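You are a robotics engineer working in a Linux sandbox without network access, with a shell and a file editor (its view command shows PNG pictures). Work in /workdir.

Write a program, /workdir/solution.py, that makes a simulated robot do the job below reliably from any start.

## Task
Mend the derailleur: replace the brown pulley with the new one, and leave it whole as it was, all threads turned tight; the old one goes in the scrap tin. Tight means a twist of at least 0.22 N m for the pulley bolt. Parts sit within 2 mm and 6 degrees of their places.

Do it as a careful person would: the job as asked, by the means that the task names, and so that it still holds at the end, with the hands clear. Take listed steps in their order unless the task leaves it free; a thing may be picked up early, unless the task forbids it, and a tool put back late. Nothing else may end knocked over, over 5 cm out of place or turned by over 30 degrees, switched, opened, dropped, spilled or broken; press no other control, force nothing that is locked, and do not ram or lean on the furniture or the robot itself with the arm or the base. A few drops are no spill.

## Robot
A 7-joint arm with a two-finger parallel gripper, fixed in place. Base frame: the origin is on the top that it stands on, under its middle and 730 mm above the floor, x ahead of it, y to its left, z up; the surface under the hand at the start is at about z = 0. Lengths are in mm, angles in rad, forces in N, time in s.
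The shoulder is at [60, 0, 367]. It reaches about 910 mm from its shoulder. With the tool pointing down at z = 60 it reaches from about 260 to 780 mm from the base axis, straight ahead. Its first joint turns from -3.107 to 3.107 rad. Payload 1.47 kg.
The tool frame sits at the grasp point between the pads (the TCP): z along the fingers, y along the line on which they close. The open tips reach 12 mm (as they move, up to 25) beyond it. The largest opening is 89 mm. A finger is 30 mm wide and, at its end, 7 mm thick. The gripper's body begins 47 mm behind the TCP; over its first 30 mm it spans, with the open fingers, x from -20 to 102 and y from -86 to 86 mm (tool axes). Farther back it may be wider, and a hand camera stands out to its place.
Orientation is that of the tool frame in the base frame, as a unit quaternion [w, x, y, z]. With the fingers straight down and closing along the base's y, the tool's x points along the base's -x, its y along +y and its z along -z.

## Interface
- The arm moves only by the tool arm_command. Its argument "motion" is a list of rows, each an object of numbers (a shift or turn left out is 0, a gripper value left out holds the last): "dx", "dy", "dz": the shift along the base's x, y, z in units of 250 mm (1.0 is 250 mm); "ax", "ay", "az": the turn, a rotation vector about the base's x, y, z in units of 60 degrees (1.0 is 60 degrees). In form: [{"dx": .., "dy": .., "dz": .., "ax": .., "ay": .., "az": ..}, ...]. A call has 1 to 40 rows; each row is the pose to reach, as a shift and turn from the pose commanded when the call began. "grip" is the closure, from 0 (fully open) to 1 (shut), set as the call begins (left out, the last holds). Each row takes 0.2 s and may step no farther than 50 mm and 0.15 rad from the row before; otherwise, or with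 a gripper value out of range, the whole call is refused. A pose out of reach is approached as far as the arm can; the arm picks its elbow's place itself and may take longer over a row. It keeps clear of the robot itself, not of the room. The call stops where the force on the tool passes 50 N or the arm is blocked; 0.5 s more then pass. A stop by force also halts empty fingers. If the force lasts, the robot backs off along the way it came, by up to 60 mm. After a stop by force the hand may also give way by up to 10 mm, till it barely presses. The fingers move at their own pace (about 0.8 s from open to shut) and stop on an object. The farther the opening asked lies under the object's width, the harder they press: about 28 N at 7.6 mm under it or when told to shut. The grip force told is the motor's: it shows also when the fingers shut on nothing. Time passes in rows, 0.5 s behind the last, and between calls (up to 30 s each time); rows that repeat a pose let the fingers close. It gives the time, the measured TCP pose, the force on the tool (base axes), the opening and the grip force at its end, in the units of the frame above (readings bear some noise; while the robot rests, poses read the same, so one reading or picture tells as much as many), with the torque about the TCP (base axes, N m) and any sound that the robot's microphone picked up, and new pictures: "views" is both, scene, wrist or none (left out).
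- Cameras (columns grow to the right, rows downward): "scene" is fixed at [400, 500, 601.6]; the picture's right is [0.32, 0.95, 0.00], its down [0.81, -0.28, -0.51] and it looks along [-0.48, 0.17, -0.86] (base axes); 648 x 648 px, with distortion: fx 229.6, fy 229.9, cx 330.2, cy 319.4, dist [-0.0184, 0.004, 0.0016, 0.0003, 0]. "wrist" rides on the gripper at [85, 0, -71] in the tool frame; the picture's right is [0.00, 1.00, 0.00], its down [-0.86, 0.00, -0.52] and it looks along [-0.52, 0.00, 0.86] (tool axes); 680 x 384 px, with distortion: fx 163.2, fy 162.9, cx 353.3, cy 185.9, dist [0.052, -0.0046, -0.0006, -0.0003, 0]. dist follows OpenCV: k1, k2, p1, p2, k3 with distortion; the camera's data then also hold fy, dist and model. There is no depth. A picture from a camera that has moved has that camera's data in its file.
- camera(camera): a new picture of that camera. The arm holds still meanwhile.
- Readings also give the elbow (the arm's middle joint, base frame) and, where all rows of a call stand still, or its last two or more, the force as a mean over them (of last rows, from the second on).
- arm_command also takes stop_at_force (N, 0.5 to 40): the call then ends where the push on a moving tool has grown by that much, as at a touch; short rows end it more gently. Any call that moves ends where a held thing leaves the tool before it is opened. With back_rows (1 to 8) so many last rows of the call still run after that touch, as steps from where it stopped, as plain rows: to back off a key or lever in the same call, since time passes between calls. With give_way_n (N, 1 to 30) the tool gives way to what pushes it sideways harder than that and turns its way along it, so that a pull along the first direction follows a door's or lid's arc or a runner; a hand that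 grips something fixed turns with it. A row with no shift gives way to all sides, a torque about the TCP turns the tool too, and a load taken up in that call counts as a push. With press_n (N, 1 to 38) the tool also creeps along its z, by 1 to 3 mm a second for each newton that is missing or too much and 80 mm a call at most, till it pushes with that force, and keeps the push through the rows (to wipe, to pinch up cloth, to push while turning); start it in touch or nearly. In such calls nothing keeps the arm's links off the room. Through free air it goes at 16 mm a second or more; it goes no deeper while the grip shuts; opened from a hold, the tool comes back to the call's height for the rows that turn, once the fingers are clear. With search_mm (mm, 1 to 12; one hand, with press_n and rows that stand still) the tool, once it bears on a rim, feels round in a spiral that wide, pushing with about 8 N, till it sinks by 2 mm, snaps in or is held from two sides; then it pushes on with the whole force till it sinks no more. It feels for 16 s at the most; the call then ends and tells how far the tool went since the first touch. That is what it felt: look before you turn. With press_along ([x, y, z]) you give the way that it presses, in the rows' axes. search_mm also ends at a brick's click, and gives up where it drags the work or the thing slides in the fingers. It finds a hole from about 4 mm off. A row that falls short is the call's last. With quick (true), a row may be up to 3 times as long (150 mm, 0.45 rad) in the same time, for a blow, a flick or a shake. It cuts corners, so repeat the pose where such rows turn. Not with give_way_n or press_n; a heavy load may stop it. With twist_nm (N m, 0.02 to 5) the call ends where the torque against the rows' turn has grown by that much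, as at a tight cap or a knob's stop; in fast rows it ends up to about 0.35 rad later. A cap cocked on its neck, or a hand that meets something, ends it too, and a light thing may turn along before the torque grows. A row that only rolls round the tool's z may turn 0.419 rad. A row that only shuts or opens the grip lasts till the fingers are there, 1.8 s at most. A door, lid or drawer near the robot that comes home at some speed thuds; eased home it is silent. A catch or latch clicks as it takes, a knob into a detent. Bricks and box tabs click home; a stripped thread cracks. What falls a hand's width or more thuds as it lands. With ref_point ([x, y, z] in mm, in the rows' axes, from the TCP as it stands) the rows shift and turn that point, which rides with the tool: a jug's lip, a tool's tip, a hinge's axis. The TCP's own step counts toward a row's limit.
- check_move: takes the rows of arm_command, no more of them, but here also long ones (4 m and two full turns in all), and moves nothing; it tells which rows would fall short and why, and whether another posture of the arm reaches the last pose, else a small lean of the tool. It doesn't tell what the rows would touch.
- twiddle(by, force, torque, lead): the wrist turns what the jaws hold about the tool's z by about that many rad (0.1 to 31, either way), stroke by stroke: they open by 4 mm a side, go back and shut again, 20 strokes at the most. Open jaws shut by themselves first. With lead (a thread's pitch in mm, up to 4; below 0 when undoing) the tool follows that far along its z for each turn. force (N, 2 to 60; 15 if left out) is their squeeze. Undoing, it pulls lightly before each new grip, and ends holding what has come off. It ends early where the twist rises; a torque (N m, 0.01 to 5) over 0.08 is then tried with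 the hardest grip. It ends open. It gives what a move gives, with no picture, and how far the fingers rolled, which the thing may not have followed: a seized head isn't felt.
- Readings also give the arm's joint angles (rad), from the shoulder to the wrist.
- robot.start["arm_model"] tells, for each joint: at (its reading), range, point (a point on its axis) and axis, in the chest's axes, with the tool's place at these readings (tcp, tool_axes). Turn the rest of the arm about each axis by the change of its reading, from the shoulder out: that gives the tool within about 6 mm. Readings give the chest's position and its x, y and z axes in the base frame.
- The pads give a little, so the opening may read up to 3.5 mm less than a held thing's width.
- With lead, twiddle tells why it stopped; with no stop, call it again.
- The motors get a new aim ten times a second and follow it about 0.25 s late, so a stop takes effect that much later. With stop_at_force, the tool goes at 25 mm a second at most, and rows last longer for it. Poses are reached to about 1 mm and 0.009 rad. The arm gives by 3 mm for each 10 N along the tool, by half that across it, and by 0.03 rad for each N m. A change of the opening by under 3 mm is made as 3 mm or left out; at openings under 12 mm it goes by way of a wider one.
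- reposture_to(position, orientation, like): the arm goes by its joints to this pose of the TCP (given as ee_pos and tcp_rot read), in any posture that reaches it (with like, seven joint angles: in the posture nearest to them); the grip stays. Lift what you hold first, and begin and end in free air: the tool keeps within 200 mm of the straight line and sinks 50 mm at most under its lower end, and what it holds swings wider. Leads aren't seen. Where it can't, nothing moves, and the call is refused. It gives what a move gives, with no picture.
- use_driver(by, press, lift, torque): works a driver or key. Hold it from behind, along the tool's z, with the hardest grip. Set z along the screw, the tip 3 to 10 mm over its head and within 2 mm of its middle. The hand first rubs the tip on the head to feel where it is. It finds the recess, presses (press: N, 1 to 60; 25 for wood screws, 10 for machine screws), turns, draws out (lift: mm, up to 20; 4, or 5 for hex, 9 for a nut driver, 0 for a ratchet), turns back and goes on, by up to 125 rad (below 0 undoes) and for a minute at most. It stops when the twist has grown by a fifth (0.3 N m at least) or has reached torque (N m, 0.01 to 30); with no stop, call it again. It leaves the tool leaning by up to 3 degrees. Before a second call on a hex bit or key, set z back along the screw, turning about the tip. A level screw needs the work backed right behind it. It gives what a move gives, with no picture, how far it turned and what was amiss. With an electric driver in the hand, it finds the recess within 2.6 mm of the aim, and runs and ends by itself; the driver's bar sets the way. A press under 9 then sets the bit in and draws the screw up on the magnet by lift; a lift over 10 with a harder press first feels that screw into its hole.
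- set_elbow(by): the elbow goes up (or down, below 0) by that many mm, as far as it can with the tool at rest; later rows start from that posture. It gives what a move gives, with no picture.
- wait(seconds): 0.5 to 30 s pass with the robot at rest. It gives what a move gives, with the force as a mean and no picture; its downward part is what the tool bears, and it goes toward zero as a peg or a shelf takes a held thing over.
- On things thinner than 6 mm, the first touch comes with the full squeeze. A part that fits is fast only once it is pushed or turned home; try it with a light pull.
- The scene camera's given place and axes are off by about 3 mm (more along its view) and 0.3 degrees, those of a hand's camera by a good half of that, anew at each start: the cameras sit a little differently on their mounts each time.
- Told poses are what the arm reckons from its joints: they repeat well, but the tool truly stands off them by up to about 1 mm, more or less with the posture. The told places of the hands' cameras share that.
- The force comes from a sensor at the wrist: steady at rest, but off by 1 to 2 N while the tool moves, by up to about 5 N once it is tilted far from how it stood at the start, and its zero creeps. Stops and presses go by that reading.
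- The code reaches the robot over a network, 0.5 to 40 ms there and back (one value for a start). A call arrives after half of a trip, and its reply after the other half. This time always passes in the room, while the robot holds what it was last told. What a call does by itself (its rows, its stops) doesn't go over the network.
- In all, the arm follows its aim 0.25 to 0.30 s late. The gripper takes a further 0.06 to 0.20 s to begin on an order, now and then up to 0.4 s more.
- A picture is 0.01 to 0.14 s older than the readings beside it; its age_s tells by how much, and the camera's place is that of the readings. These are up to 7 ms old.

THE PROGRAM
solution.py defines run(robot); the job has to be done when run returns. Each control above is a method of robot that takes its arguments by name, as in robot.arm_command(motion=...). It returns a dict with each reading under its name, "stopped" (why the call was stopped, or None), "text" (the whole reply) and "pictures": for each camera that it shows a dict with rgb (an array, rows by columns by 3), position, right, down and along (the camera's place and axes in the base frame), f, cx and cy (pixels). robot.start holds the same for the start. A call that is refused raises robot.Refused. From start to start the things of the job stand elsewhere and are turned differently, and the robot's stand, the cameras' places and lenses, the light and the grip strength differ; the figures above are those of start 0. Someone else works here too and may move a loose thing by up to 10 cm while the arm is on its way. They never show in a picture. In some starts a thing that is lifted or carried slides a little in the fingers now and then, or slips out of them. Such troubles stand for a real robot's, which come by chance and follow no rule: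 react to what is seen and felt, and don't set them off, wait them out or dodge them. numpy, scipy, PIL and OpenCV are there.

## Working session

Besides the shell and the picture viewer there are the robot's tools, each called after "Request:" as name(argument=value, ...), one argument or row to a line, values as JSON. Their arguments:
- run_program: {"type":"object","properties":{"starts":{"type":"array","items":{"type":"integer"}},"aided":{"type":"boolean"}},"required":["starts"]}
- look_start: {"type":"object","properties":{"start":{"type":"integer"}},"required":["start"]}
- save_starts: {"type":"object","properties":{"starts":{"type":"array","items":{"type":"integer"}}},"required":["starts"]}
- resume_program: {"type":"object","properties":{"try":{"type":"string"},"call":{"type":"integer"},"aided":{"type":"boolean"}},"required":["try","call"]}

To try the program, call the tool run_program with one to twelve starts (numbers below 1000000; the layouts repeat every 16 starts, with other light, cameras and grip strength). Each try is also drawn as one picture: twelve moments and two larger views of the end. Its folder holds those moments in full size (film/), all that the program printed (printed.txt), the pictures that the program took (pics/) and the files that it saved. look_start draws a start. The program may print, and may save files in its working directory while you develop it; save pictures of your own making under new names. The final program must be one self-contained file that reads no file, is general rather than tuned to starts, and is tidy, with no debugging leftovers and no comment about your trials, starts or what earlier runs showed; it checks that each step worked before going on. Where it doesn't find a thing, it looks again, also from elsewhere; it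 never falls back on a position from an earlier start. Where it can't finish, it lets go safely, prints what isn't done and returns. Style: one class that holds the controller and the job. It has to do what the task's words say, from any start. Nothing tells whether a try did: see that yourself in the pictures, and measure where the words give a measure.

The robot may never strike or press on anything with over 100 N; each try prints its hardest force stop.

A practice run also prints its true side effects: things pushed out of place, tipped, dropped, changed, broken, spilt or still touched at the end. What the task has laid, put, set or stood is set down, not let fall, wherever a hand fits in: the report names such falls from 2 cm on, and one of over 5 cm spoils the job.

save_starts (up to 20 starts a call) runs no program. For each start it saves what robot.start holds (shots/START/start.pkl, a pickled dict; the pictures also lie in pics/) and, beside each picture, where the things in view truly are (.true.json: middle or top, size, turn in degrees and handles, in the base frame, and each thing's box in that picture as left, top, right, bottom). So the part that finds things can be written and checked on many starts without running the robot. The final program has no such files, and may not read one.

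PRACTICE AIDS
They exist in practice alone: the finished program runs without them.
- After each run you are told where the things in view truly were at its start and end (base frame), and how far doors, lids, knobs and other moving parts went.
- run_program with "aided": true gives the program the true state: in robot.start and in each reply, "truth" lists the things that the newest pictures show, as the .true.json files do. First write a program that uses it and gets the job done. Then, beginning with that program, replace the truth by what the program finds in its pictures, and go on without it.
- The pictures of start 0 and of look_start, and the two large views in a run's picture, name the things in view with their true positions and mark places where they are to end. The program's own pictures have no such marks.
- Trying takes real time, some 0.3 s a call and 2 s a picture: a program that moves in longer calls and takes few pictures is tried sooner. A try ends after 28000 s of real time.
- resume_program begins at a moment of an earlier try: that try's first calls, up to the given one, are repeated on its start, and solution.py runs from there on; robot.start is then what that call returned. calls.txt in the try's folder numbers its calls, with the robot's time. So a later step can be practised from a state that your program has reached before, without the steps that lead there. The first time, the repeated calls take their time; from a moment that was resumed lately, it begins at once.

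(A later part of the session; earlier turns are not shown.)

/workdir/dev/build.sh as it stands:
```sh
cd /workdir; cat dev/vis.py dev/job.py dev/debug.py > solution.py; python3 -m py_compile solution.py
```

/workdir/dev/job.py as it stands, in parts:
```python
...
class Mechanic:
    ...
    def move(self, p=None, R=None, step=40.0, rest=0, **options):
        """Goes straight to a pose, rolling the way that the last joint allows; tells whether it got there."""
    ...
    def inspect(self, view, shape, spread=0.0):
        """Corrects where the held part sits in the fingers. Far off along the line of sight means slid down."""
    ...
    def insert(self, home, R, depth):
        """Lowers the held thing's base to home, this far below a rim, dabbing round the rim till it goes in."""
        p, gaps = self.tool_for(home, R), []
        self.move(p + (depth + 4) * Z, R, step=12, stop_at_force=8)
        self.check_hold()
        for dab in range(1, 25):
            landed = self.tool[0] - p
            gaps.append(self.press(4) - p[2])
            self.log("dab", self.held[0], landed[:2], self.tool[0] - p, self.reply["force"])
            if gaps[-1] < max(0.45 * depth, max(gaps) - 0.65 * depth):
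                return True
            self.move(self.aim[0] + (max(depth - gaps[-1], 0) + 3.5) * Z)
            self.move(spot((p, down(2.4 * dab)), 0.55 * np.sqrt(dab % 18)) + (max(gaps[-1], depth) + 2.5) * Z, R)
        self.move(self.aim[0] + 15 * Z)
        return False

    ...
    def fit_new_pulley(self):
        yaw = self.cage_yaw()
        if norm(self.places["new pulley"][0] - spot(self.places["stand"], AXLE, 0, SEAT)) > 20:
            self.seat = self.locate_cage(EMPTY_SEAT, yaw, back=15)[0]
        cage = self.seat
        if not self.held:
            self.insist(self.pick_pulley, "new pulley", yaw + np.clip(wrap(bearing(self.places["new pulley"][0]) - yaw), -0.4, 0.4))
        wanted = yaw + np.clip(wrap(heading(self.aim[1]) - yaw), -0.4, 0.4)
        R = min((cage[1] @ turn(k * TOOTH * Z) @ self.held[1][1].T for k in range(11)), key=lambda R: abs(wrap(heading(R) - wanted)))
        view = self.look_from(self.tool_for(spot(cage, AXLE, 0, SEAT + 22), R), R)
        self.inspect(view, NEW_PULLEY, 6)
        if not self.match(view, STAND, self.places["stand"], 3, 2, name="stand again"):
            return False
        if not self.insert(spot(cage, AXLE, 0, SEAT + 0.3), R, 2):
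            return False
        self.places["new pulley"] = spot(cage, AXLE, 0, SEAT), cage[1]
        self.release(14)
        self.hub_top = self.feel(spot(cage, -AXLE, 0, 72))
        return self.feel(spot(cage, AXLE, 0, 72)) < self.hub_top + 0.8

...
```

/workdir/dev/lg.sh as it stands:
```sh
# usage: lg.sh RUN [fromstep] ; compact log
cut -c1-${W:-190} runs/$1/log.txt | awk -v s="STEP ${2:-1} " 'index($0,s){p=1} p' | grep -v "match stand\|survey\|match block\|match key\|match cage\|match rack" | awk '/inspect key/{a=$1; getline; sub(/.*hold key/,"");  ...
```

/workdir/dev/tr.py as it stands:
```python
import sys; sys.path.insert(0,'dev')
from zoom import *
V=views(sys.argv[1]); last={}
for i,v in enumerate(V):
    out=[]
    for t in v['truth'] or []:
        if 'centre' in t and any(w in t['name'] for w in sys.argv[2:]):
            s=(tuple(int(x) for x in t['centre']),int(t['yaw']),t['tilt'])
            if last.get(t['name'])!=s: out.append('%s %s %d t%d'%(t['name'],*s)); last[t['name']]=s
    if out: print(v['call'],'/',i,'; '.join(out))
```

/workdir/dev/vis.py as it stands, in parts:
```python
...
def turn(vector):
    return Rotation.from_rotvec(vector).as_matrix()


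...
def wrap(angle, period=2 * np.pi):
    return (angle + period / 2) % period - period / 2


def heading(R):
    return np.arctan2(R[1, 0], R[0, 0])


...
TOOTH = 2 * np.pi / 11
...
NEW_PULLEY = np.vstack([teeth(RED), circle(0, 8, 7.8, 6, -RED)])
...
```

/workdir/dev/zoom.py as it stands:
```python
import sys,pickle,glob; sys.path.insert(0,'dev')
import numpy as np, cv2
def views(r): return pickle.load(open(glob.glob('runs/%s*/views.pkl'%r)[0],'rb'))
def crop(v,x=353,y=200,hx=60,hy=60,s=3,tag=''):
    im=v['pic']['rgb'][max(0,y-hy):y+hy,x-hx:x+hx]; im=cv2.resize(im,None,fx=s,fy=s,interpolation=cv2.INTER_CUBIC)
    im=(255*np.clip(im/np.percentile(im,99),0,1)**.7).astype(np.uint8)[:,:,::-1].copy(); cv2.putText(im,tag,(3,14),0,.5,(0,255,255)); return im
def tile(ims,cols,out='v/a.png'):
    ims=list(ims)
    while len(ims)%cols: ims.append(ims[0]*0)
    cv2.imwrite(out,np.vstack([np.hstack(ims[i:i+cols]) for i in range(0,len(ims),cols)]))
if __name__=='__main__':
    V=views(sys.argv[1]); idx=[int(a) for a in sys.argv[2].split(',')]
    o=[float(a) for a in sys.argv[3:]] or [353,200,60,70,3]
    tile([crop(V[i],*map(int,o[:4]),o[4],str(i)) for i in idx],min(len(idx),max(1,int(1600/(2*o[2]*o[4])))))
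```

View /workdir/v/a.png

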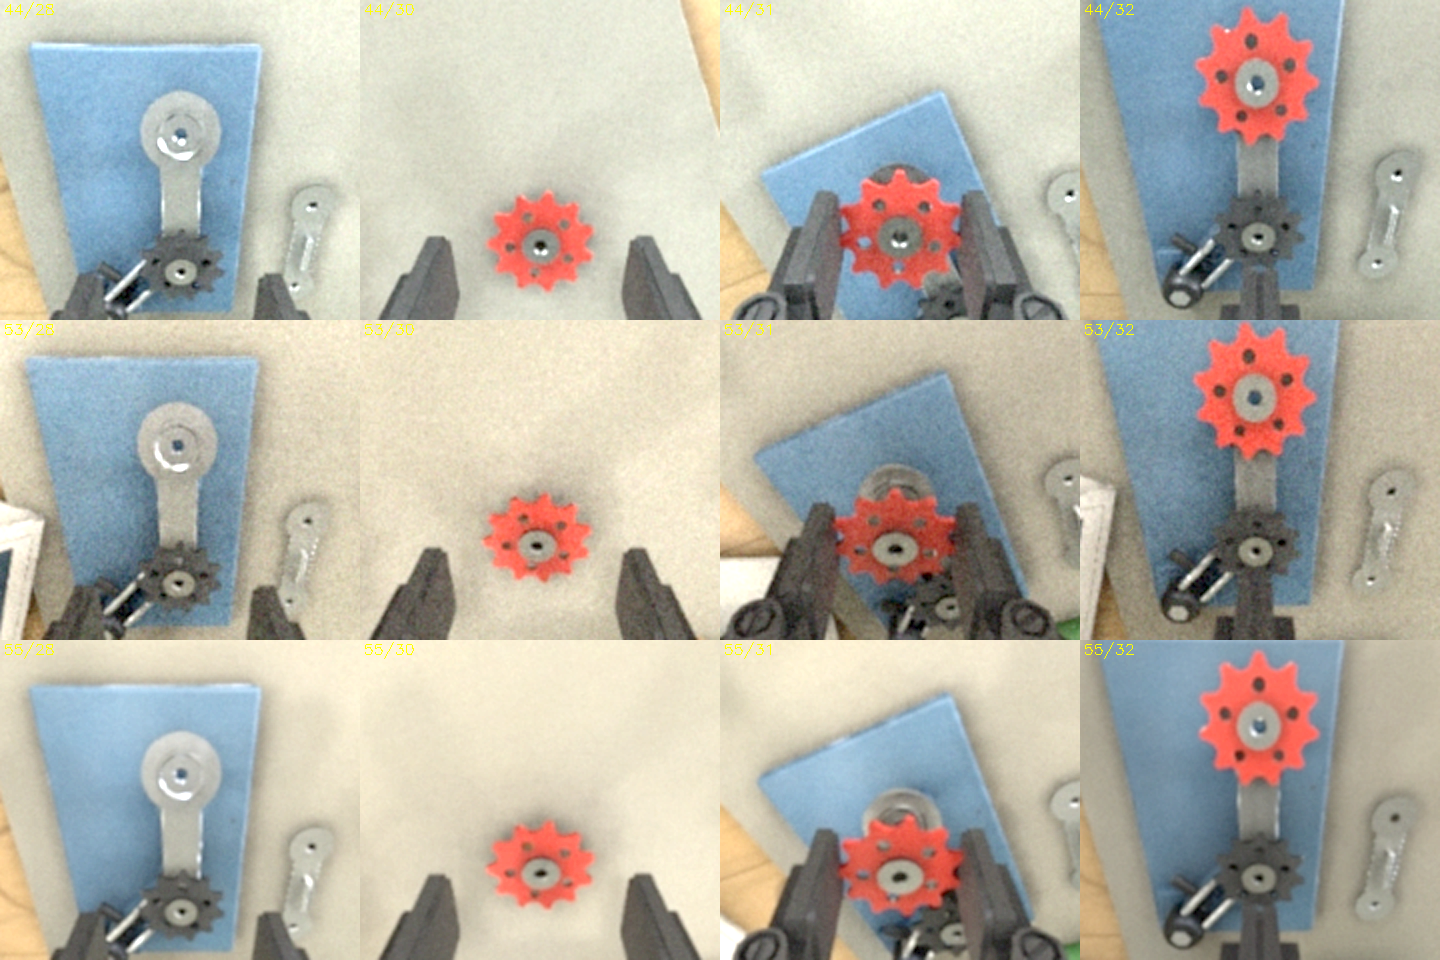

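```bash
cd /workdir; python3 - <<'E'
s=open('dev/job.py').read()
def rep(a,b,new):
    global s
    i=s.index(a); j=s.index(b,i)
    s=s[:i]+new+s[j:]
def sub(a,b):
    global s
    assert s.count(a)==1,(a,s.count(a))
    s=s.replace(a,b)
sub('''        self.inspect(view, NEW_PULLEY, 6)
''','''        self.inspect(view, NEW_PULLEY, 10)
        R = turn(wrap(heading(cage[1]) - heading(R @ self.held[1][1]), TOOTH) * Z) @ R
''')
sub('''        self.move(p + (depth + 4) * Z, R, step=12, stop_at_force=8)
''','''        self.move(p + (depth + 4) * Z, R, step=12, stop_at_force=8)
''')
open('dev/job.py','w').write(s)
E
sh dev/build.sh
```

```text
(no output)
```

Request:
run_program(
  starts=[59,60,61,62,63,64,65,66,67,68,69,70],
  aided=true,
)

```text
start 59: the program ran to its end; ended at 1116 s after 407 calls; force stops 0; side effects: none; picture: runs/025_start59/film.png
truly, at the start (base frame, mm): black pulley middle [339.0, 453.0, 68.0], turned 135.0 degrees; new pulley middle [265.0, 668.0, 23.0], turned 135.0 degrees; cage plate middle [314.0, 477.0, 77.0], turned 135.0 degrees; brown pulley middle [290.0, 501.0, 68.0], turned 135.0 degrees; scrap tin top [527.0, 379.0, 13.0], turned 135.0 degrees; tee handle hex key middle [153.0, 598.0, 58.0], turned 135.0 degrees; derailleur leaflet middle [180.0, 191.0, 133.0], turned 126.0 degrees
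truly, at the end (base frame, mm): black pulley middle [338.0, 455.0, 68.0], turned 135.0 degrees; new pulley middle [290.0, 503.0, 68.0], turned 135.0 degrees; cage plate middle [314.0, 479.0, 77.0], turned 135.0 degrees; pulley bolt middle [291.0, 503.0, 70.0], turned 82.0 degrees; brown pulley middle [525.0, 379.0, 17.0], turned 35.0 degrees; scrap tin top [527.0, 379.0, 13.0], turned 135.0 degrees; tee handle hex key middle [150.0, 598.0, 58.0], turned 135.0 degrees; repair board middle [343.0, 506.0, 22.0], turned 135.0 degrees; clamped derailleur middle [320.0, 449.0, 38.0], turned 135.0 degrees; derailleur leaflet middle [180.0, 191.0, 133.0], turned 126.0 degrees
Done.

start 60: the program ran to its end; ended at 1174 s after 393 calls; force stops 0; side effects: none; picture: runs/025_start60/film.png
truly, at the start (base frame, mm): black pulley middle [268.0, 524.0, 68.0], turned 135.0 degrees; new pulley middle [194.0, 739.0, 23.0], turned 135.0 degrees; cage plate middle [244.0, 548.0, 77.0], turned 135.0 degrees; pulley bolt middle [268.0, 524.0, 70.0], turned 135.0 degrees; pulley bolt middle [220.0, 572.0, 70.0], turned 135.0 degrees; brown pulley middle [220.0, 572.0, 68.0], turned 135.0 degrees; scrap tin top [456.0, 449.0, 13.0], turned 135.0 degrees; derailleur leaflet middle [132.0, 258.0, 133.0], turned 141.0 degrees; scrap tin middle [456.0, 449.0, 21.0], turned 135.0 degrees; clamped derailleur middle [249.0, 518.0, 38.0], turned 135.0 degrees; repair board middle [272.0, 576.0, 22.0], turned 135.0 degrees
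truly, at the end (base frame, mm): black pulley middle [267.0, 525.0, 68.0], turned 144.0 degrees; new pulley middle [219.0, 574.0, 68.0], turned 142.0 degrees; cage plate middle [243.0, 550.0, 77.0], turned 135.0 degrees; pulley bolt middle [220.0, 573.0, 70.0], turned 135.0 degrees; brown pulley middle [454.0, 450.0, 17.0], turned 35.0 degrees; scrap tin top [456.0, 450.0, 13.0], turned 135.0 degrees; tee handle hex key middle [80.0, 667.0, 58.0], turned 135.0 degrees; repair board middle [272.0, 577.0, 22.0], turned 135.0 degrees; clamped derailleur middle [249.0, 519.0, 38.0], turned 135.0 degrees; derailleur leaflet middle [132.0, 258.0, 133.0], turned 141.0 degrees
Done.

start 61: the program ran to its end; ended at 1062 s after 399 calls; force stops 0; side effects: none; picture: runs/025_start61/film.png
truly, at the start (base frame, mm): black pulley middle [304.0, 418.0, 68.0], turned 135.0 degrees; new pulley middle [230.0, 633.0, 23.0], turned 135.0 degrees; cage plate middle [279.0, 442.0, 77.0], turned 135.0 degrees; brown pulley middle [255.0, 466.0, 68.0], turned 135.0 degrees; scrap tin top [491.0, 343.0, 13.0], turned 135.0 degrees; tee handle hex key middle [118.0, 563.0, 58.0], turned 135.0 degrees; clamped derailleur middle [285.0, 412.0, 38.0], turned 135.0 degrees; repair board middle [308.0, 470.0, 22.0], turned 135.0 degrees; derailleur leaflet middle [233.0, 177.0, 144.0], turned 110.0 degrees
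truly, at the end (base frame, mm): black pulley middle [304.0, 419.0, 68.0], turned 133.0 degrees; new pulley middle [256.0, 467.0, 68.0], turned 135.0 degrees; cage plate middle [279.0, 443.0, 77.0], turned 135.0 degrees; brown pulley middle [489.0, 343.0, 17.0], turned 34.0 degrees; scrap tin top [492.0, 343.0, 13.0], turned 135.0 degrees; tee handle hex key middle [115.0, 562.0, 58.0], turned 134.0 degrees; repair board middle [308.0, 471.0, 22.0], turned 135.0 degrees; clamped derailleur middle [285.0, 413.0, 38.0], turned 135.0 degrees; derailleur leaflet middle [232.0, 176.0, 144.0], turned 110.0 degrees
Done.

start 62: the program ran to its end; ended at 638 s after 279 calls; force stops 0; side effects: none; picture: runs/025_start62/film.png
truly, at the start (base frame, mm): black pulley middle [268.0, 524.0, 68.0], turned 135.0 degrees; new pulley middle [194.0, 739.0, 23.0], turned 135.0 degrees; cage plate middle [244.0, 548.0, 77.0], turned 135.0 degrees; pulley bolt middle [268.0, 524.0, 70.0], turned 135.0 degrees; pulley bolt middle [220.0, 572.0, 70.0], turned 135.0 degrees; brown pulley middle [220.0, 572.0, 68.0], turned 135.0 degrees; scrap tin top [456.0, 449.0, 13.0], turned 135.0 degrees; derailleur leaflet middle [155.0, 269.0, 133.0], turned 145.0 degrees; scrap tin middle [456.0, 449.0, 21.0], turned 135.0 degrees
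truly, at the end (base frame, mm): black pulley middle [268.0, 525.0, 68.0], turned 137.0 degrees; new pulley middle [220.0, 573.0, 69.0], turned 135.0 degrees; cage plate middle [207.0, 525.0, 54.0], turned 78.0 degrees; pulley bolt middle [343.0, 648.0, 19.0], turned 82.0 degrees; pulley bolt middle [209.0, 542.0, 68.0], turned 164.0 degrees; brown pulley middle [456.0, 450.0, 17.0], turned 35.0 degrees; scrap tin top [456.0, 449.0, 13.0], turned 135.0 degrees; clamped derailleur middle [249.0, 519.0, 38.0], turned 135.0 degrees; repair board middle [272.0, 576.0, 22.0], turned 135.0 degrees; tee handle hex key middle [83.0, 668.0, 58.0], turned 135.0 degrees; scrap tin middle [456.0, 449.0, 21.0], turned 135.0 degrees; derailleur leaflet middle [155.0, 269.0, 133.0], turned 145.0 degrees
Not done: the cage does not look as it should

start 63: the program ran to its end; ended at 1012 s after 379 calls; force stops 0; side effects: none; picture: runs/025_start63/film.png
truly, at the start (base frame, mm): black pulley middle [268.0, 524.0, 68.0], turned 135.0 degrees; new pulley middle [194.0, 739.0, 23.0], turned 135.0 degrees; cage plate middle [244.0, 548.0, 77.0], turned 135.0 degrees; brown pulley middle [220.0, 572.0, 68.0], turned 135.0 degrees; scrap tin top [456.0, 449.0, 13.0], turned 135.0 degrees; derailleur leaflet middle [164.0, 283.0, 133.0], turned 136.0 degrees; tee handle hex key middle [82.0, 669.0, 58.0], turned 135.0 degrees
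truly, at the end (base frame, mm): black pulley middle [268.0, 525.0, 68.0], turned 135.0 degrees; new pulley middle [220.0, 573.0, 68.0], turned 138.0 degrees; cage plate middle [244.0, 549.0, 77.0], turned 135.0 degrees; pulley bolt middle [220.0, 573.0, 70.0], turned 81.0 degrees; brown pulley middle [456.0, 449.0, 17.0], turned 34.0 degrees; scrap tin top [456.0, 449.0, 13.0], turned 135.0 degrees; tee handle hex key middle [83.0, 669.0, 58.0], turned 135.0 degrees; repair board middle [272.0, 577.0, 22.0], turned 135.0 degrees; clamped derailleur middle [250.0, 519.0, 38.0], turned 135.0 degrees; derailleur leaflet middle [164.0, 283.0, 133.0], turned 136.0 degrees
Done.

start 64: the program ran to its end; ended at 1113 s after 389 calls; force stops 0; side effects: none; picture: runs/025_start64/film.png
truly, at the start (base frame, mm): black pulley middle [232.0, 489.0, 68.0], turned 135.0 degrees; new pulley middle [159.0, 704.0, 23.0], turned 135.0 degrees; cage plate middle [208.0, 513.0, 77.0], turned 135.0 degrees; pulley bolt middle [232.0, 489.0, 70.0], turned 135.0 degrees; pulley bolt middle [184.0, 537.0, 70.0], turned 135.0 degrees; brown pulley middle [184.0, 537.0, 68.0], turned 135.0 degrees; scrap tin top [421.0, 414.0, 13.0], turned 135.0 degrees; clamped derailleur middle [214.0, 483.0, 38.0], turned 135.0 degrees; derailleur leaflet middle [153.0, 257.0, 133.0], turned 133.0 degrees; scrap tin middle [421.0, 414.0, 21.0], turned 135.0 degrees; repair board middle [237.0, 541.0, 22.0], turned 135.0 degrees; tee handle hex key middle [47.0, 634.0, 58.0], turned 135.0 degrees
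truly, at the end (base frame, mm): black pulley middle [233.0, 490.0, 68.0], turned 136.0 degrees; new pulley middle [185.0, 538.0, 68.0], turned 136.0 degrees; cage plate middle [208.0, 514.0, 77.0], turned 135.0 degrees; brown pulley middle [421.0, 414.0, 17.0], turned 52.0 degrees; scrap tin top [421.0, 414.0, 13.0], turned 135.0 degrees; tee handle hex key middle [47.0, 634.0, 58.0], turned 135.0 degrees; repair board middle [237.0, 541.0, 22.0], turned 135.0 degrees; clamped derailleur middle [214.0, 484.0, 38.0], turned 135.0 degrees; derailleur leaflet middle [153.0, 257.0, 133.0], turned 133.0 degrees
Done.

start 65: the program ran to its end; ended at 1122 s after 396 calls; force stops 0; side effects: none; picture: runs/025_start65/film.png
truly, at the start (base frame, mm): black pulley middle [339.0, 453.0, 68.0], turned 135.0 degrees; new pulley middle [265.0, 668.0, 23.0], turned 135.0 degrees; cage plate middle [315.0, 477.0, 77.0], turned 135.0 degrees; pulley bolt middle [291.0, 501.0, 70.0], turned 135.0 degrees; brown pulley middle [291.0, 501.0, 68.0], turned 135.0 degrees; scrap tin top [527.0, 378.0, 13.0], turned 135.0 degrees; tee handle hex key middle [153.0, 599.0, 58.0], turned 135.0 degrees; clamped derailleur middle [320.0, 447.0, 38.0], turned 135.0 degrees; derailleur leaflet middle [217.0, 242.0, 133.0], turned 135.0 degrees; repair board middle [343.0, 506.0, 22.0], turned 135.0 degrees; scrap tin middle [527.0, 378.0, 21.0], turned 135.0 degrees
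truly, at the end (base frame, mm): black pulley middle [339.0, 455.0, 68.0], turned 134.0 degrees; new pulley middle [291.0, 503.0, 68.0], turned 134.0 degrees; cage plate middle [315.0, 479.0, 77.0], turned 135.0 degrees; pulley bolt middle [292.0, 503.0, 70.0], turned 80.0 degrees; brown pulley middle [527.0, 380.0, 17.0], turned 34.0 degrees; scrap tin top [527.0, 379.0, 13.0], turned 135.0 degrees; tee handle hex key middle [154.0, 598.0, 58.0], turned 135.0 degrees; repair board middle [343.0, 506.0, 22.0], turned 135.0 degrees; clamped derailleur middle [321.0, 448.0, 38.0], turned 135.0 degrees; derailleur leaflet middle [217.0, 242.0, 133.0], turned 135.0 degrees
Done.

start 66: the program ran to its end; ended at 1155 s after 399 calls; force stops 0; side effects: none; picture: runs/025_start66/film.png
truly, at the start (base frame, mm): black pulley middle [268.0, 524.0, 68.0], turned 135.0 degrees; new pulley middle [194.0, 739.0, 23.0], turned 135.0 degrees; cage plate middle [244.0, 548.0, 77.0], turned 135.0 degrees; pulley bolt middle [220.0, 572.0, 70.0], turned 135.0 degrees; brown pulley middle [220.0, 572.0, 68.0], turned 135.0 degrees; scrap tin top [456.0, 449.0, 13.0], turned 135.0 degrees; derailleur leaflet middle [179.0, 256.0, 133.0], turned 135.0 degrees; clamped derailleur middle [249.0, 518.0, 38.0], turned 135.0 degrees; repair board middle [272.0, 576.0, 22.0], turned 135.0 degrees; tee handle hex key middle [82.0, 669.0, 58.0], turned 135.0 degrees; scrap tin middle [456.0, 449.0, 21.0], turned 135.0 degrees
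truly, at the end (base frame, mm): black pulley middle [269.0, 525.0, 68.0], turned 135.0 degrees; new pulley middle [221.0, 573.0, 68.0], turned 135.0 degrees; cage plate middle [245.0, 549.0, 77.0], turned 135.0 degrees; brown pulley middle [458.0, 450.0, 17.0], turned 35.0 degrees; tee handle hex key middle [81.0, 669.0, 58.0], turned 135.0 degrees; repair board middle [272.0, 577.0, 22.0], turned 135.0 degrees; clamped derailleur middle [250.0, 519.0, 38.0], turned 135.0 degrees; derailleur leaflet middle [179.0, 256.0, 133.0], turned 135.0 degrees
Done.

start 67: the program ran to its end; ended at 1080 s after 398 calls; force stops 0; side effects: none; picture: runs/025_start67/film.png
truly, at the start (base frame, mm): black pulley middle [268.0, 524.0, 68.0], turned 135.0 degrees; new pulley middle [194.0, 739.0, 23.0], turned 135.0 degrees; cage plate middle [244.0, 548.0, 77.0], turned 135.0 degrees; pulley bolt middle [268.0, 524.0, 70.0], turned 135.0 degrees; pulley bolt middle [220.0, 572.0, 70.0], turned 135.0 degrees; brown pulley middle [220.0, 572.0, 68.0], turned 135.0 degrees; scrap tin top [456.0, 449.0, 13.0], turned 135.0 degrees; derailleur leaflet middle [135.0, 270.0, 133.0], turned 130.0 degrees; scrap tin middle [456.0, 449.0, 21.0], turned 135.0 degrees; clamped derailleur middle [249.0, 518.0, 38.0], turned 135.0 degrees; repair board middle [272.0, 576.0, 22.0], turned 135.0 degrees
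truly, at the end (base frame, mm): black pulley middle [268.0, 525.0, 68.0], turned 135.0 degrees; new pulley middle [220.0, 573.0, 68.0], turned 141.0 degrees; cage plate middle [244.0, 549.0, 77.0], turned 135.0 degrees; brown pulley middle [456.0, 450.0, 17.0], turned 53.0 degrees; scrap tin top [456.0, 450.0, 13.0], turned 135.0 degrees; tee handle hex key middle [82.0, 670.0, 58.0], turned 135.0 degrees; repair board middle [272.0, 577.0, 22.0], turned 135.0 degrees; clamped derailleur middle [250.0, 519.0, 38.0], turned 135.0 degrees; derailleur leaflet middle [135.0, 270.0, 133.0], turned 130.0 degrees
Done.

start 68: the program ran to its end; ended at 1092 s after 411 calls; force stops 0; side effects: none; picture: runs/025_start68/film.png
truly, at the start (base frame, mm): black pulley middle [303.0, 489.0, 68.0], turned 135.0 degrees; new pulley middle [230.0, 704.0, 23.0], turned 135.0 degrees; cage plate middle [279.0, 513.0, 77.0], turned 135.0 degrees; pulley bolt middle [303.0, 489.0, 70.0], turned 135.0 degrees; pulley bolt middle [255.0, 537.0, 70.0], turned 135.0 degrees; brown pulley middle [255.0, 537.0, 68.0], turned 135.0 degrees; scrap tin top [491.0, 414.0, 13.0], turned 135.0 degrees; derailleur leaflet middle [172.0, 238.0, 133.0], turned 144.0 degrees; clamped derailleur middle [284.0, 483.0, 38.0], turned 135.0 degrees; scrap tin middle [491.0, 414.0, 21.0], turned 135.0 degrees; repair board middle [307.0, 541.0, 22.0], turned 135.0 degrees; tee handle hex key middle [117.0, 634.0, 58.0], turned 135.0 degrees
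truly, at the end (base frame, mm): black pulley middle [303.0, 490.0, 68.0], turned 132.0 degrees; new pulley middle [255.0, 538.0, 68.0], turned 138.0 degrees; cage plate middle [279.0, 514.0, 77.0], turned 135.0 degrees; pulley bolt middle [256.0, 538.0, 70.0], turned 81.0 degrees; brown pulley middle [491.0, 414.0, 17.0], turned 35.0 degrees; scrap tin top [491.0, 414.0, 13.0], turned 135.0 degrees; tee handle hex key middle [117.0, 633.0, 58.0], turned 135.0 degrees; repair board middle [308.0, 541.0, 22.0], turned 135.0 degrees; clamped derailleur middle [285.0, 484.0, 38.0], turned 135.0 degrees; derailleur leaflet middle [172.0, 238.0, 133.0], turned 144.0 degrees
Done.

start 69: the simulator could not run this start; take another

start 70: the program ran to its end; ended at 1046 s after 381 calls; force stops 0; side effects: none; picture: runs/025_start70/film.png
truly, at the start (base frame, mm): black pulley middle [268.0, 524.0, 68.0], turned 135.0 degrees; new pulley middle [194.0, 739.0, 23.0], turned 135.0 degrees; cage plate middle [244.0, 548.0, 77.0], turned 135.0 degrees; pulley bolt middle [268.0, 524.0, 70.0], turned 135.0 degrees; pulley bolt middle [220.0, 572.0, 70.0], turned 135.0 degrees; brown pulley middle [220.0, 572.0, 68.0], turned 135.0 degrees; scrap tin top [456.0, 449.0, 13.0], turned 135.0 degrees; derailleur leaflet middle [158.0, 258.0, 133.0], turned 140.0 degrees; clamped derailleur middle [249.0, 518.0, 38.0], turned 135.0 degrees; scrap tin middle [456.0, 449.0, 21.0], turned 135.0 degrees; repair board middle [272.0, 576.0, 22.0], turned 135.0 degrees; tee handle hex key middle [82.0, 669.0, 58.0], turned 135.0 degrees
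truly, at the end (base frame, mm): black pulley middle [268.0, 526.0, 68.0], turned 134.0 degrees; new pulley middle [221.0, 574.0, 68.0], turned 144.0 degrees; cage plate middle [244.0, 550.0, 77.0], turned 135.0 degrees; pulley bolt middle [269.0, 525.0, 70.0], turned 78.0 degrees; pulley bolt middle [221.0, 574.0, 70.0], turned 88.0 degrees; brown pulley middle [456.0, 451.0, 17.0], turned 54.0 degrees; scrap tin top [456.0, 450.0, 13.0], turned 135.0 degrees; tee handle hex key middle [80.0, 668.0, 58.0], turned 135.0 degrees; repair board middle [272.0, 577.0, 22.0], turned 135.0 degrees; clamped derailleur middle [250.0, 520.0, 38.0], turned 135.0 degrees; derailleur leaflet middle [158.0, 258.0, 133.0], turned 140.0 degrees
Done.
```

```bash
cd /workdir; python3 dev/sum.py 025
```

```text
025_start59 F27.90 /3: K1 /4: B1 /5: B1 /8: N1 /9: R(pick_plate) survey P1 /10: B1 /12: B1 /15: k+9 R(tighten) /16: K1 END 1115.70
025_start60 F28.00 /1: R(loosen) /3: K1 /4: B1 /5: B1 /8: N3 /9: P1 /10: B1 /12: B1 /16: K1 END 1173.90
025_start61 F28.00 /3: K1 /4: B2 /5: B2 /8: N1 /9: P1 /10: B1 /12: B1 /14: k+6 R(tighten) k+3 /16: K1 END 1062.40
025_start62 F20.20 /3: K1 /4: B1 /5: B1 /8: N1 /9: P1 /10: B1 /12:
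025_start63 F20.20 /3: K1 /4: B1 /5: B1 /8: N1 /9: insp(0.56,0.00) P1 /10: B1 /12: B1 /16: K1 END 1012.30
025_start64 F28.30 /3: K1 /4: B1 /5: B1 /8: N1 /9: P1 /10: B1 /12: B1 /14: R(tighten) /16: K1 END 1112.50
025_start65 F27.80 /1: k+6 /2: k+6 /3: K1 /4: B1 /5: R(bolt_to_rack) insp(0.93,-3.43) B1 /8: N1 /9: P1 /10: B1 /12: B1 /16: K3 END 1121.50
025_start66 F27.90 /3: K1 /4: B1 /5: B1 /8: N1 /9: P1 /10: B1 /12: B1 /14: R(tighten) R(tighten) /16: K1 END 1154.50
025_start67 F28.50 /3: K1 /4: B1 /5: B1 /8: N1 /9: P1 /10: B5 /12: B1 /15: R(tighten) /16: k+4 K1 END 1079.50
025_start68 F27.40 /3: K1 /4: B1 /5: B1 /8: N1 /9: R(pick_plate) survey survey P2 /10: B1 /12: B1 /14: R(tighten) /16: K1 END 1092.10
025_start70 F22.30 /3: K1 /4: B1 /5: B1 /8: N1 /9: P1 /10: B1 /12: B1 /16: K1 END 1045.80
```

```bash
cd /workdir; W=170 sh dev/lg.sh 025_start62 8 | grep -v "hold"; python3 dev/tr.py 025_start62 "black pulley" "new pulley" plate | tail -8 | cut -c1-170; echo; W=170 sh dev/lg.sh 025_start65 5 | head -24
```

```text
170/27 === STEP 8 fit_new_pulley [] t 481.40
175/29 match new pulley 0.97 0.99 [194.4 739.2] [1.19 1.74] -2.04
179/30 match pulley again 0.90 0.92 [194.6 739.1] [0.16 -0.13] -0.24
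179/30 pulley z [-0.06 0.25 1.03]
181/30 grasp new pulley [-0.34 0.09 0.07] [-0.34 0.09 -0.03] 45.20 [0.10 -0.10 0.50] 19.70
186/31 inspect [0.85 0.84 0.75 0.60 0.43 0.31 0.22] 0.86 [-0.41 -0.23 -0.00]
188/31 dab new pulley [-0.44 -0.10] [-0.24 0.30 0.06] [-0.90 -3.40 6.40]
195/31 feel [267.9 524.1 72.0] 71.89 [-1.20 -2.90 6.60]
201/31 feel [220.0 572.4 72.0] 72.09 [-0.20 -1.30 5.10]
202/31 === STEP 9 plate_on [] t 522.80
207/33 match plate 0.77 0.87 [346.5 566.2] [-0.11 -0.28] 0.12
211/34 match plate again 0.62 0.65 [346.2 567.0] [-0.34 0.83] -0.25
213/34 grasp plate [-0.64 0.54 0.39] [-0.74 0.64 0.39] 4.00 [0.10 0.20 0.00] 17.60
218/35 inspect [0.62 0.66 0.70 0.70 0.67 0.63 0.58] 0.62 [0.77 -0.04 0.00]
220/35 dab plate [0.38 0.13] [-0.02 0.53 -0.30] [-0.10 -0.10 3.50]
227/35 feel [220.2 572.5 75.0] 74.69 [0.00 -1.20 4.60]
233/35 feel [268.1 524.3 75.0] 74.49 [-0.80 -2.40 6.20]
234/35 === STEP 10 bolt_to_cage [1.00] t 564.50
239/37 match bolt 0.91 1.00 [315.6 675.9] [1.14 0.17] -0.00
244/37 grasp bolt [0.46 0.03 1.04] [0.26 -0.07 -0.26] 8.00 [-0.30 -0.40 0.10] 20.20
250/38 inspect [0.92 0.90 0.79 0.54 0.42 0.32 0.21] 0.92 [0.23 0.12 0.00]
253/38 dab bolt [0.08 -0.25] [-0.02 0.55 -1.10] [-0.20 -1.10 4.00]
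255/38 === STEP 11 run_bolt_in [1.00] t 588.50
263/39 grasp bolt [0.16 -0.16 -0.03] [-0.14 0.04 0.67] 6.80 [0.20 -1.60 3.90] 19.70
264/39 twiddle 616.00 the arm was blocked (arm near the robot's body); 
271/39 feel [219.6 572.9 83.0] 77.19 [0.10 0.30 3.40]
272/39 === STEP 12 bolt_to_cage [-1.00] t 630.40
146 / 23 cage plate (346, 566, 45) 135 t0
153 / 24 cage plate (347, 566, 16) 135 t0
186 / 31 new pulley (220, 572, 90) 135 t0
205 / 32 new pulley (220, 573, 68) 135 t0
218 / 35 cage plate (244, 548, 102) 135 t0
237 / 36 black pulley (269, 525, 68) 133 t0; cage plate (245, 549, 77) 135 t0
258 / 39 black pulley (268, 524, 68) 138 t0; new pulley (220, 573, 68) 143 t0; cage plate (245, 548, 77) 135 t0
275 / 40 black pulley (268, 525, 68) 137 t0; new pulley (220, 573, 69) 135 t5; cage plate (207, 525, 54) 78 t38

107/16 === STEP 5 bolt_to_rack [-1.00] t 331.50
116/18    STOP arm_command stopped in row 1: the force on the tool changed by as much as was aske [340.9 453.0 100.8] [-0.20 0.10 0.60] 16.80
116/18 grasp stopped stopped in row 1: the force on the tool changed by as much as was asked; 
116/18 RETRY bolt_to_rack
126/20 grasp bolt [-0.04 0.56 0.17] [-0.74 0.06 -0.33] 8.00 [-1.10 -0.40 0.20] 27.60
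126/20    hold bolt [0.57 0.53 36.0] [0.06 0.15 0.14]
127/20 twiddle 413.40  36.00 [-0.24 0.16 38.5] 14.50 -14.00
129/20 twiddle 464.20 it has come off its thread and is still held 36.40 [-0.34 -0.64 44.6] 7.10 -13.09
129/20    hold bolt [-0.68 0.05 38.1] [-0.32 0.04 -0.00]
135/21 inspect [0.39 0.65 0.92 0.93 0.72 0.45 0.36] 0.93 [-0.03 0.19 -3.43]
135/21    hold bolt [-0.70 -0.12 41.5] [-0.32 0.04 -0.00]
138/21 dab bolt [0.52 0.08] [-0.08 -0.12 -0.70] [-1.60 -2.20 3.60]
140/21 === STEP 6 plate_aside [] t 481.80
143/22 bare board [417.7 495.4 9.00] [417.7 495.4 9.00]
145/23 match plate 0.89 0.91 [315.7 478.0] [0.52 0.34] -0.36
149/24 match plate again 0.61 0.78 [315.9 478.1] [0.19 0.02] -0.05
151/24 grasp plate [-0.48 -0.14 -0.31] [-0.28 0.16 -0.31] 4.10 [-0.50 0.20 -0.20] 25.90
151/24    hold plate [-0.33 0.03 30.4] [0.11 -0.04 0.16]
156/25 inspect [0.89 0.89 0.87 0.83 0.76 0.66 0.56] 0.89 [-0.37 -0.31 -0.00]
156/25    hold plate [-0.70 0.34 30.4] [0.11 -0.04 0.16]
158/25 set down plate [0.15 0.13 -0.10] [-0.20 -1.20 3.10]
160/25 === STEP 7 scrap_old_pulley [] t 505.00
163/26 match tin 0.97 0.96 [527.4 378.7] [2.30 -3.77] 3.15
165/27 match old pulley 0.87 0.91 [292.4 502.1] [1.26 0.38] -2.28
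```

```bash
cd /workdir; for f in runs/025*/log.txt; do grep -B4 "RETRY \(tighten\|loosen\)" $f | grep "drive\|twists\|key on" | cut -c1-150 | sed "s/^/${f:14:2} /"; done; for s in 60 67 70; do echo == $s; python3 dev/tr.py 025_start$s "black pulley" "new pulley" | sed 's/ pulley ([^)]*)//g' | tr '\n' '|'; echo;  grep "=== STEP" runs/025_start$s/log.txt | awk '{printf "%s:%s ",$4,$1}'; echo; done
```

```text
59 370/54 key on [337.4 455.2 0.00] [337.2 455.8 85.6]
59 371/54 drive 1059.50 0.00 the bit has found no recess [335.7 456.0 81.5] [-0.09 0.06 0.01] [0.86 0.38 -0.00]
60 34/9 key on [219.2 571.8 0.00] [219.4 571.5 84.4]
60 35/9 drive 92.40 0.00 the bit has found no recess [219.2 573.8 81.8] [-0.14 0.05 0.01] [-0.11 0.47 0.00]
61 340/47 key on [255.3 467.8 0.00] [254.1 467.7 85.3]
61 341/47 drive 962.20 0.00 the bit has found no recess [254.8 468.0 81.6] [0.04 0.01 0.00] [0.79 0.65 -0.00]
64 334/47 key on [184.5 537.0 0.00] [184.2 537.5 85.0]
64 335/47 drive 980.90 0.00 the bit has found no recess [182.4 541.9 80.8] [-0.06 0.01 0.03] [0.47 0.03 0.00]
66 331/47 key on [221.0 572.8 0.00] [221.0 572.9 85.0]
66 332/47 drive 975.50 0.00 the bit has found no recess [225.6 576.8 73.3] [-0.08 0.01 0.01] [0.91 -0.76 0.00]
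66 341/49 key on [221.3 572.9 0.00] [221.1 573.1 85.5]
66 342/49 drive 1052.00 0.00 the bit has found no recess [225.9 575.1 80.2] [-0.04 0.08 0.02] [1.03 -0.80 0.01]
67 363/49 key on [268.5 526.2 0.00] [267.8 526.6 85.1]
67 364/49 drive 1024.00 4.03  [263.6 530.3 79.9] [-0.05 0.09 -0.01] [-0.77 0.70 -0.00]
68 356/54 key on [255.1 537.5 0.00] [255.0 538.0 84.3]
68 357/54 drive 996.50 0.00 the bit has found no recess [256.3 536.8 80.5] [0.08 0.07 0.00] [0.30 0.29 -0.00]
== 60
4 / 0 black 135 t0; new 135 t0|82 / 14 black 135 t0|112 / 18 black 135 t0|136 / 21 black 133 t0|157 / 25 black 132 t0|177 / 29 black 133 t0|197 / 33 new 135 t0|222 / 34 new 133 t0|254 / 38 black 133 t0; new 133 t0|275 / 41 black 132 t0; new 138 t0|295 / 42 black 136 t0; new 142 t0|315 / 45 black 134 t0; new 141 t0|335 / 46 black 144 t0; new 142 t0|381 / 52 new 142 t0|
0:0/-1 1:18/5 2:59/11 3:80/13 4:92/15 5:117/18 6:141/21 7:161/25 8:181/29 9:219/33 10:251/37 11:272/40 12:292/41 13:312/44 14:332/45 15:360/49 16:379/51 
== 67
4 / 0 black 135 t0; new 135 t0|73 / 12 black 135 t0|101 / 16 black 136 t0|125 / 19 black 133 t0|186 / 31 new 135 t0|205 / 32 black 132 t0; new 135 t0|237 / 36 black 133 t0; new 136 t0|270 / 39 black 136 t0; new 137 t0|289 / 40 black 135 t0; new 139 t0|310 / 43 black 131 t0; new 139 t0|329 / 44 black 133 t0; new 141 t0|369 / 50 black 135 t0|
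0:0/-1 1:18/5 2:49/9 3:71/11 4:83/13 5:106/16 6:130/19 7:150/23 8:170/27 9:202/31 10:234/35 11:267/38 12:286/39 13:307/42 14:326/43 15:357/47 16:384/51 
== 70
4 / 0 black 135 t0; new 135 t0|73 / 12 black 135 t0|101 / 16 black 135 t0|125 / 19 black 132 t0|146 / 23 black 133 t0|186 / 31 new 135 t1|205 / 32 new 135 t0|237 / 36 black 132 t0|258 / 39 black 135 t0; new 136 t0|278 / 40 black 134 t0; new 141 t0|299 / 43 black 134 t0; new 141 t0|319 / 44 new 144 t0|369 / 50 black 134 t0; new 144 t0|
0:0/-1 1:18/5 2:49/9 3:71/11 4:83/13 5:106/16 6:130/19 7:150/23 8:170/27 9:202/31 10:234/35 11:255/38 12:275/39 13:296/42 14:316/43 15:347/47 16:367/49 
```

```bash
cd /workdir; grep -A1 "264/39" runs/025_start62/log.txt | cut -c1-400; ls runs/025_start62/ runs/025_start62/film; grep -h "blocked\|near the robot" runs/0*/log.txt | cut -c1-200 | head; python3 - <<'E'
import sys; sys.path.insert(0,'dev')
from zoom import *
V=views('025_start62')
tile([crop(V[i],353,150,100,100,3,str(i)) for i in (38,39,40)],3)
for t in V[39]['truth']:
    if 'bolt' in t['name']: print(t)
E
```

```text
264/39 twiddle 616.00 the arm was blocked (arm near the robot's body); the commanded pose is now the measured one 39.00 [-0.54 -2.56 40.2] 13.20 3.49
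271/39 feel [219.6 572.9 83.0] 77.19 [0.10 0.30 3.40]
runs/025_start62/:
calls.txt
film
film.png
log.txt
pics
printed.txt
solution.py
states.pkl
views.pkl

runs/025_start62/film:
00_0s.png
01_17s.png
02_39s.png
03_75s.png
04_93s.png
05_128s.png
06_151s.png
07_283s.png
08_411s.png
09_486s.png
10_568s.png
11_638s.png
264/39 twiddle 616.00 the arm was blocked (arm near the robot's body); the commanded pose is now the measured one 39.00 [-0.54 -2.56 40.2] 13.20 3.49
{'name': 'pulley bolt', 'centre': [216.0, 568.0, 77.0], 'size': [8.0, 8.0, 19.0], 'yaw': -52.0, 'tilt': 76, 'foot_top_z': [70.0, 84.0]}
```

View /workdir/v/a.png

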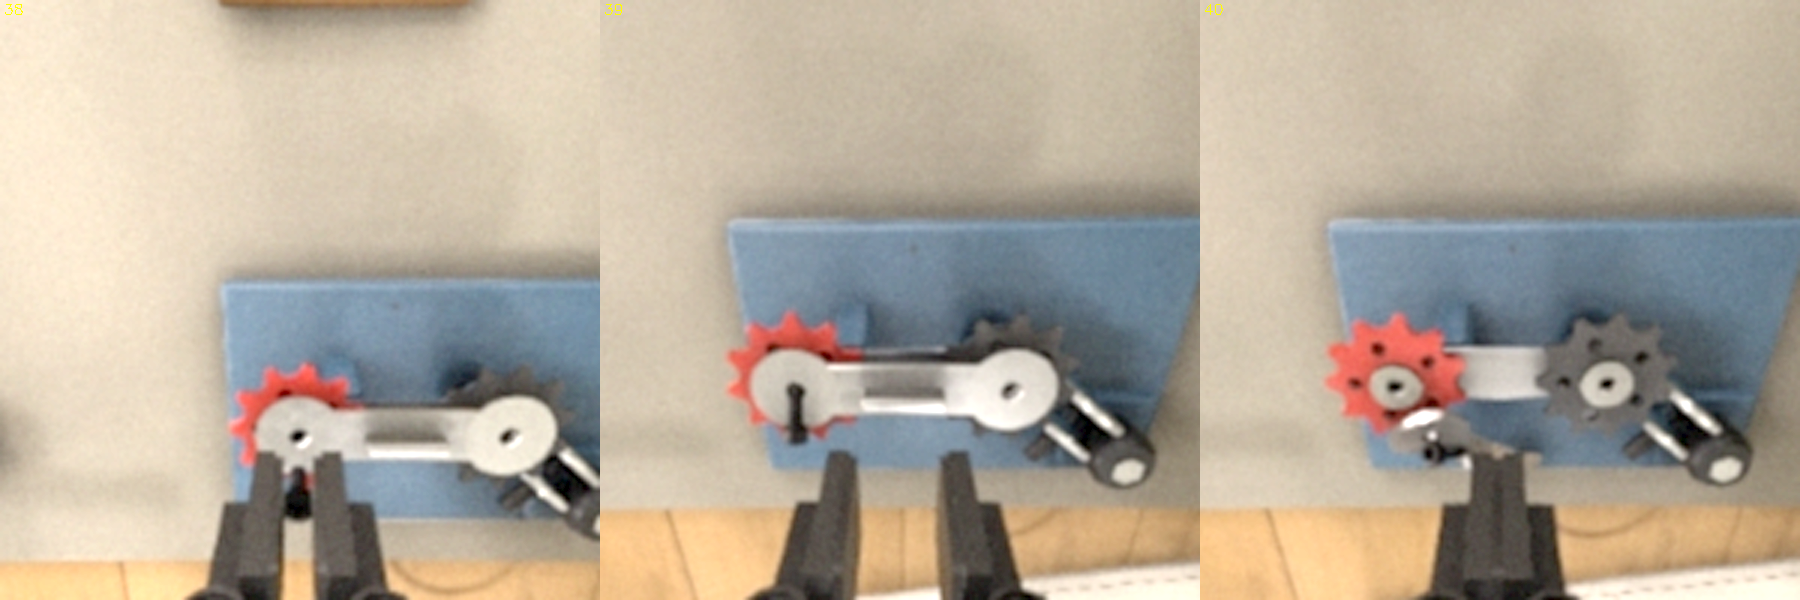

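```bash
cd /workdir; python3 - <<'E'
import sys; sys.path.insert(0,'dev')
from zoom import *
V=views('025_start62')
tile([crop(V[38],353,205,30,30,9,'38'),crop(V[39],318,185,30,30,9,'39')],2)
for i in (37,38):
  for t in V[i]['truth']:
    if 'bolt' in t['name']: print(i,t)
print(V[38]['tool'])
E
grep -h "dab bolt" runs/02[45]*/log.txt | awk '{print $NF, $(NF-3)}' | tr -d '[]' | tr '\n' ';' | cut -c1-900
```

```text
37 {'name': 'pulley bolt', 'centre': [343.0, 648.0, 19.0], 'size': [8.0, 8.0, 19.0], 'yaw': 82.0, 'tilt': 0, 'foot_top_z': [9.0, 28.0]}
37 {'name': 'pulley bolt', 'centre': [316.0, 676.0, 19.0], 'size': [8.0, 8.0, 19.0], 'yaw': 77.0, 'tilt': 0, 'foot_top_z': [9.0, 28.0]}
38 {'name': 'pulley bolt', 'centre': [343.0, 648.0, 19.0], 'size': [8.0, 8.0, 19.0], 'yaw': 82.0, 'tilt': 0, 'foot_top_z': [9.0, 28.0]}
38 {'name': 'pulley bolt', 'centre': [221.0, 573.0, 105.0], 'size': [8.0, 8.0, 19.0], 'yaw': 77.0, 'tilt': 1, 'foot_top_z': [96.0, 115.0]}
(array([219.3, 571.2, 132.1]), array([[ 0.70337536,  0.7066399 ,  0.07696205],
       [ 0.70264291, -0.7075722 ,  0.07506348],
       [ 0.10749905,  0.00127904, -0.99420436]]))
4.40 -1.05;3.20 -0.83;4.40 -0.40;3.60 -0.41;3.90 -1.06;3.60 -0.27;4.60 -0.60;4.50 -0.90;3.40 -0.67;3.00 -0.47;4.60 -1.10;5.50 -0.50;3.80 0.73;2.80 -0.37;4.70 -0.60;4.70 -0.50;4.70 -1.11;4.10 0.93;3.60 1.30;6.00 -1.60;5.60 6.82;4.10 -0.18;5.70 6.93;4.20 -1.07;4.50 -1.40;5.10 -0.90;4.30 -0.67;4.00 -0.81;4.00 -1.10;3.50 -0.47;2.90 -0.23;4.30 -0.50;6.00 -0.20;4.10 -0.49;5.40 -0.48;5.30 -0.50;4.90 -0.80;5.10 -0.47;3.60 -0.70;3.50 -0.70;4.60 -0.20;3.60 -0.72;4.40 0.08;4.20 -0.50;6.30 -0.50;4.60 -0.12;3.10 -0.62;5.50 8.70;5.20 8.50;5.50 6.00;5.20 8.70;4.20 -0.70;4.40 -0.30;4.30 0.03;3.40 0.05;5.90 -0.90;6.20 -0.60;3.10 -0.04;3.50 -0.34;4.50 -0.80;3.30 -1.00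;
```

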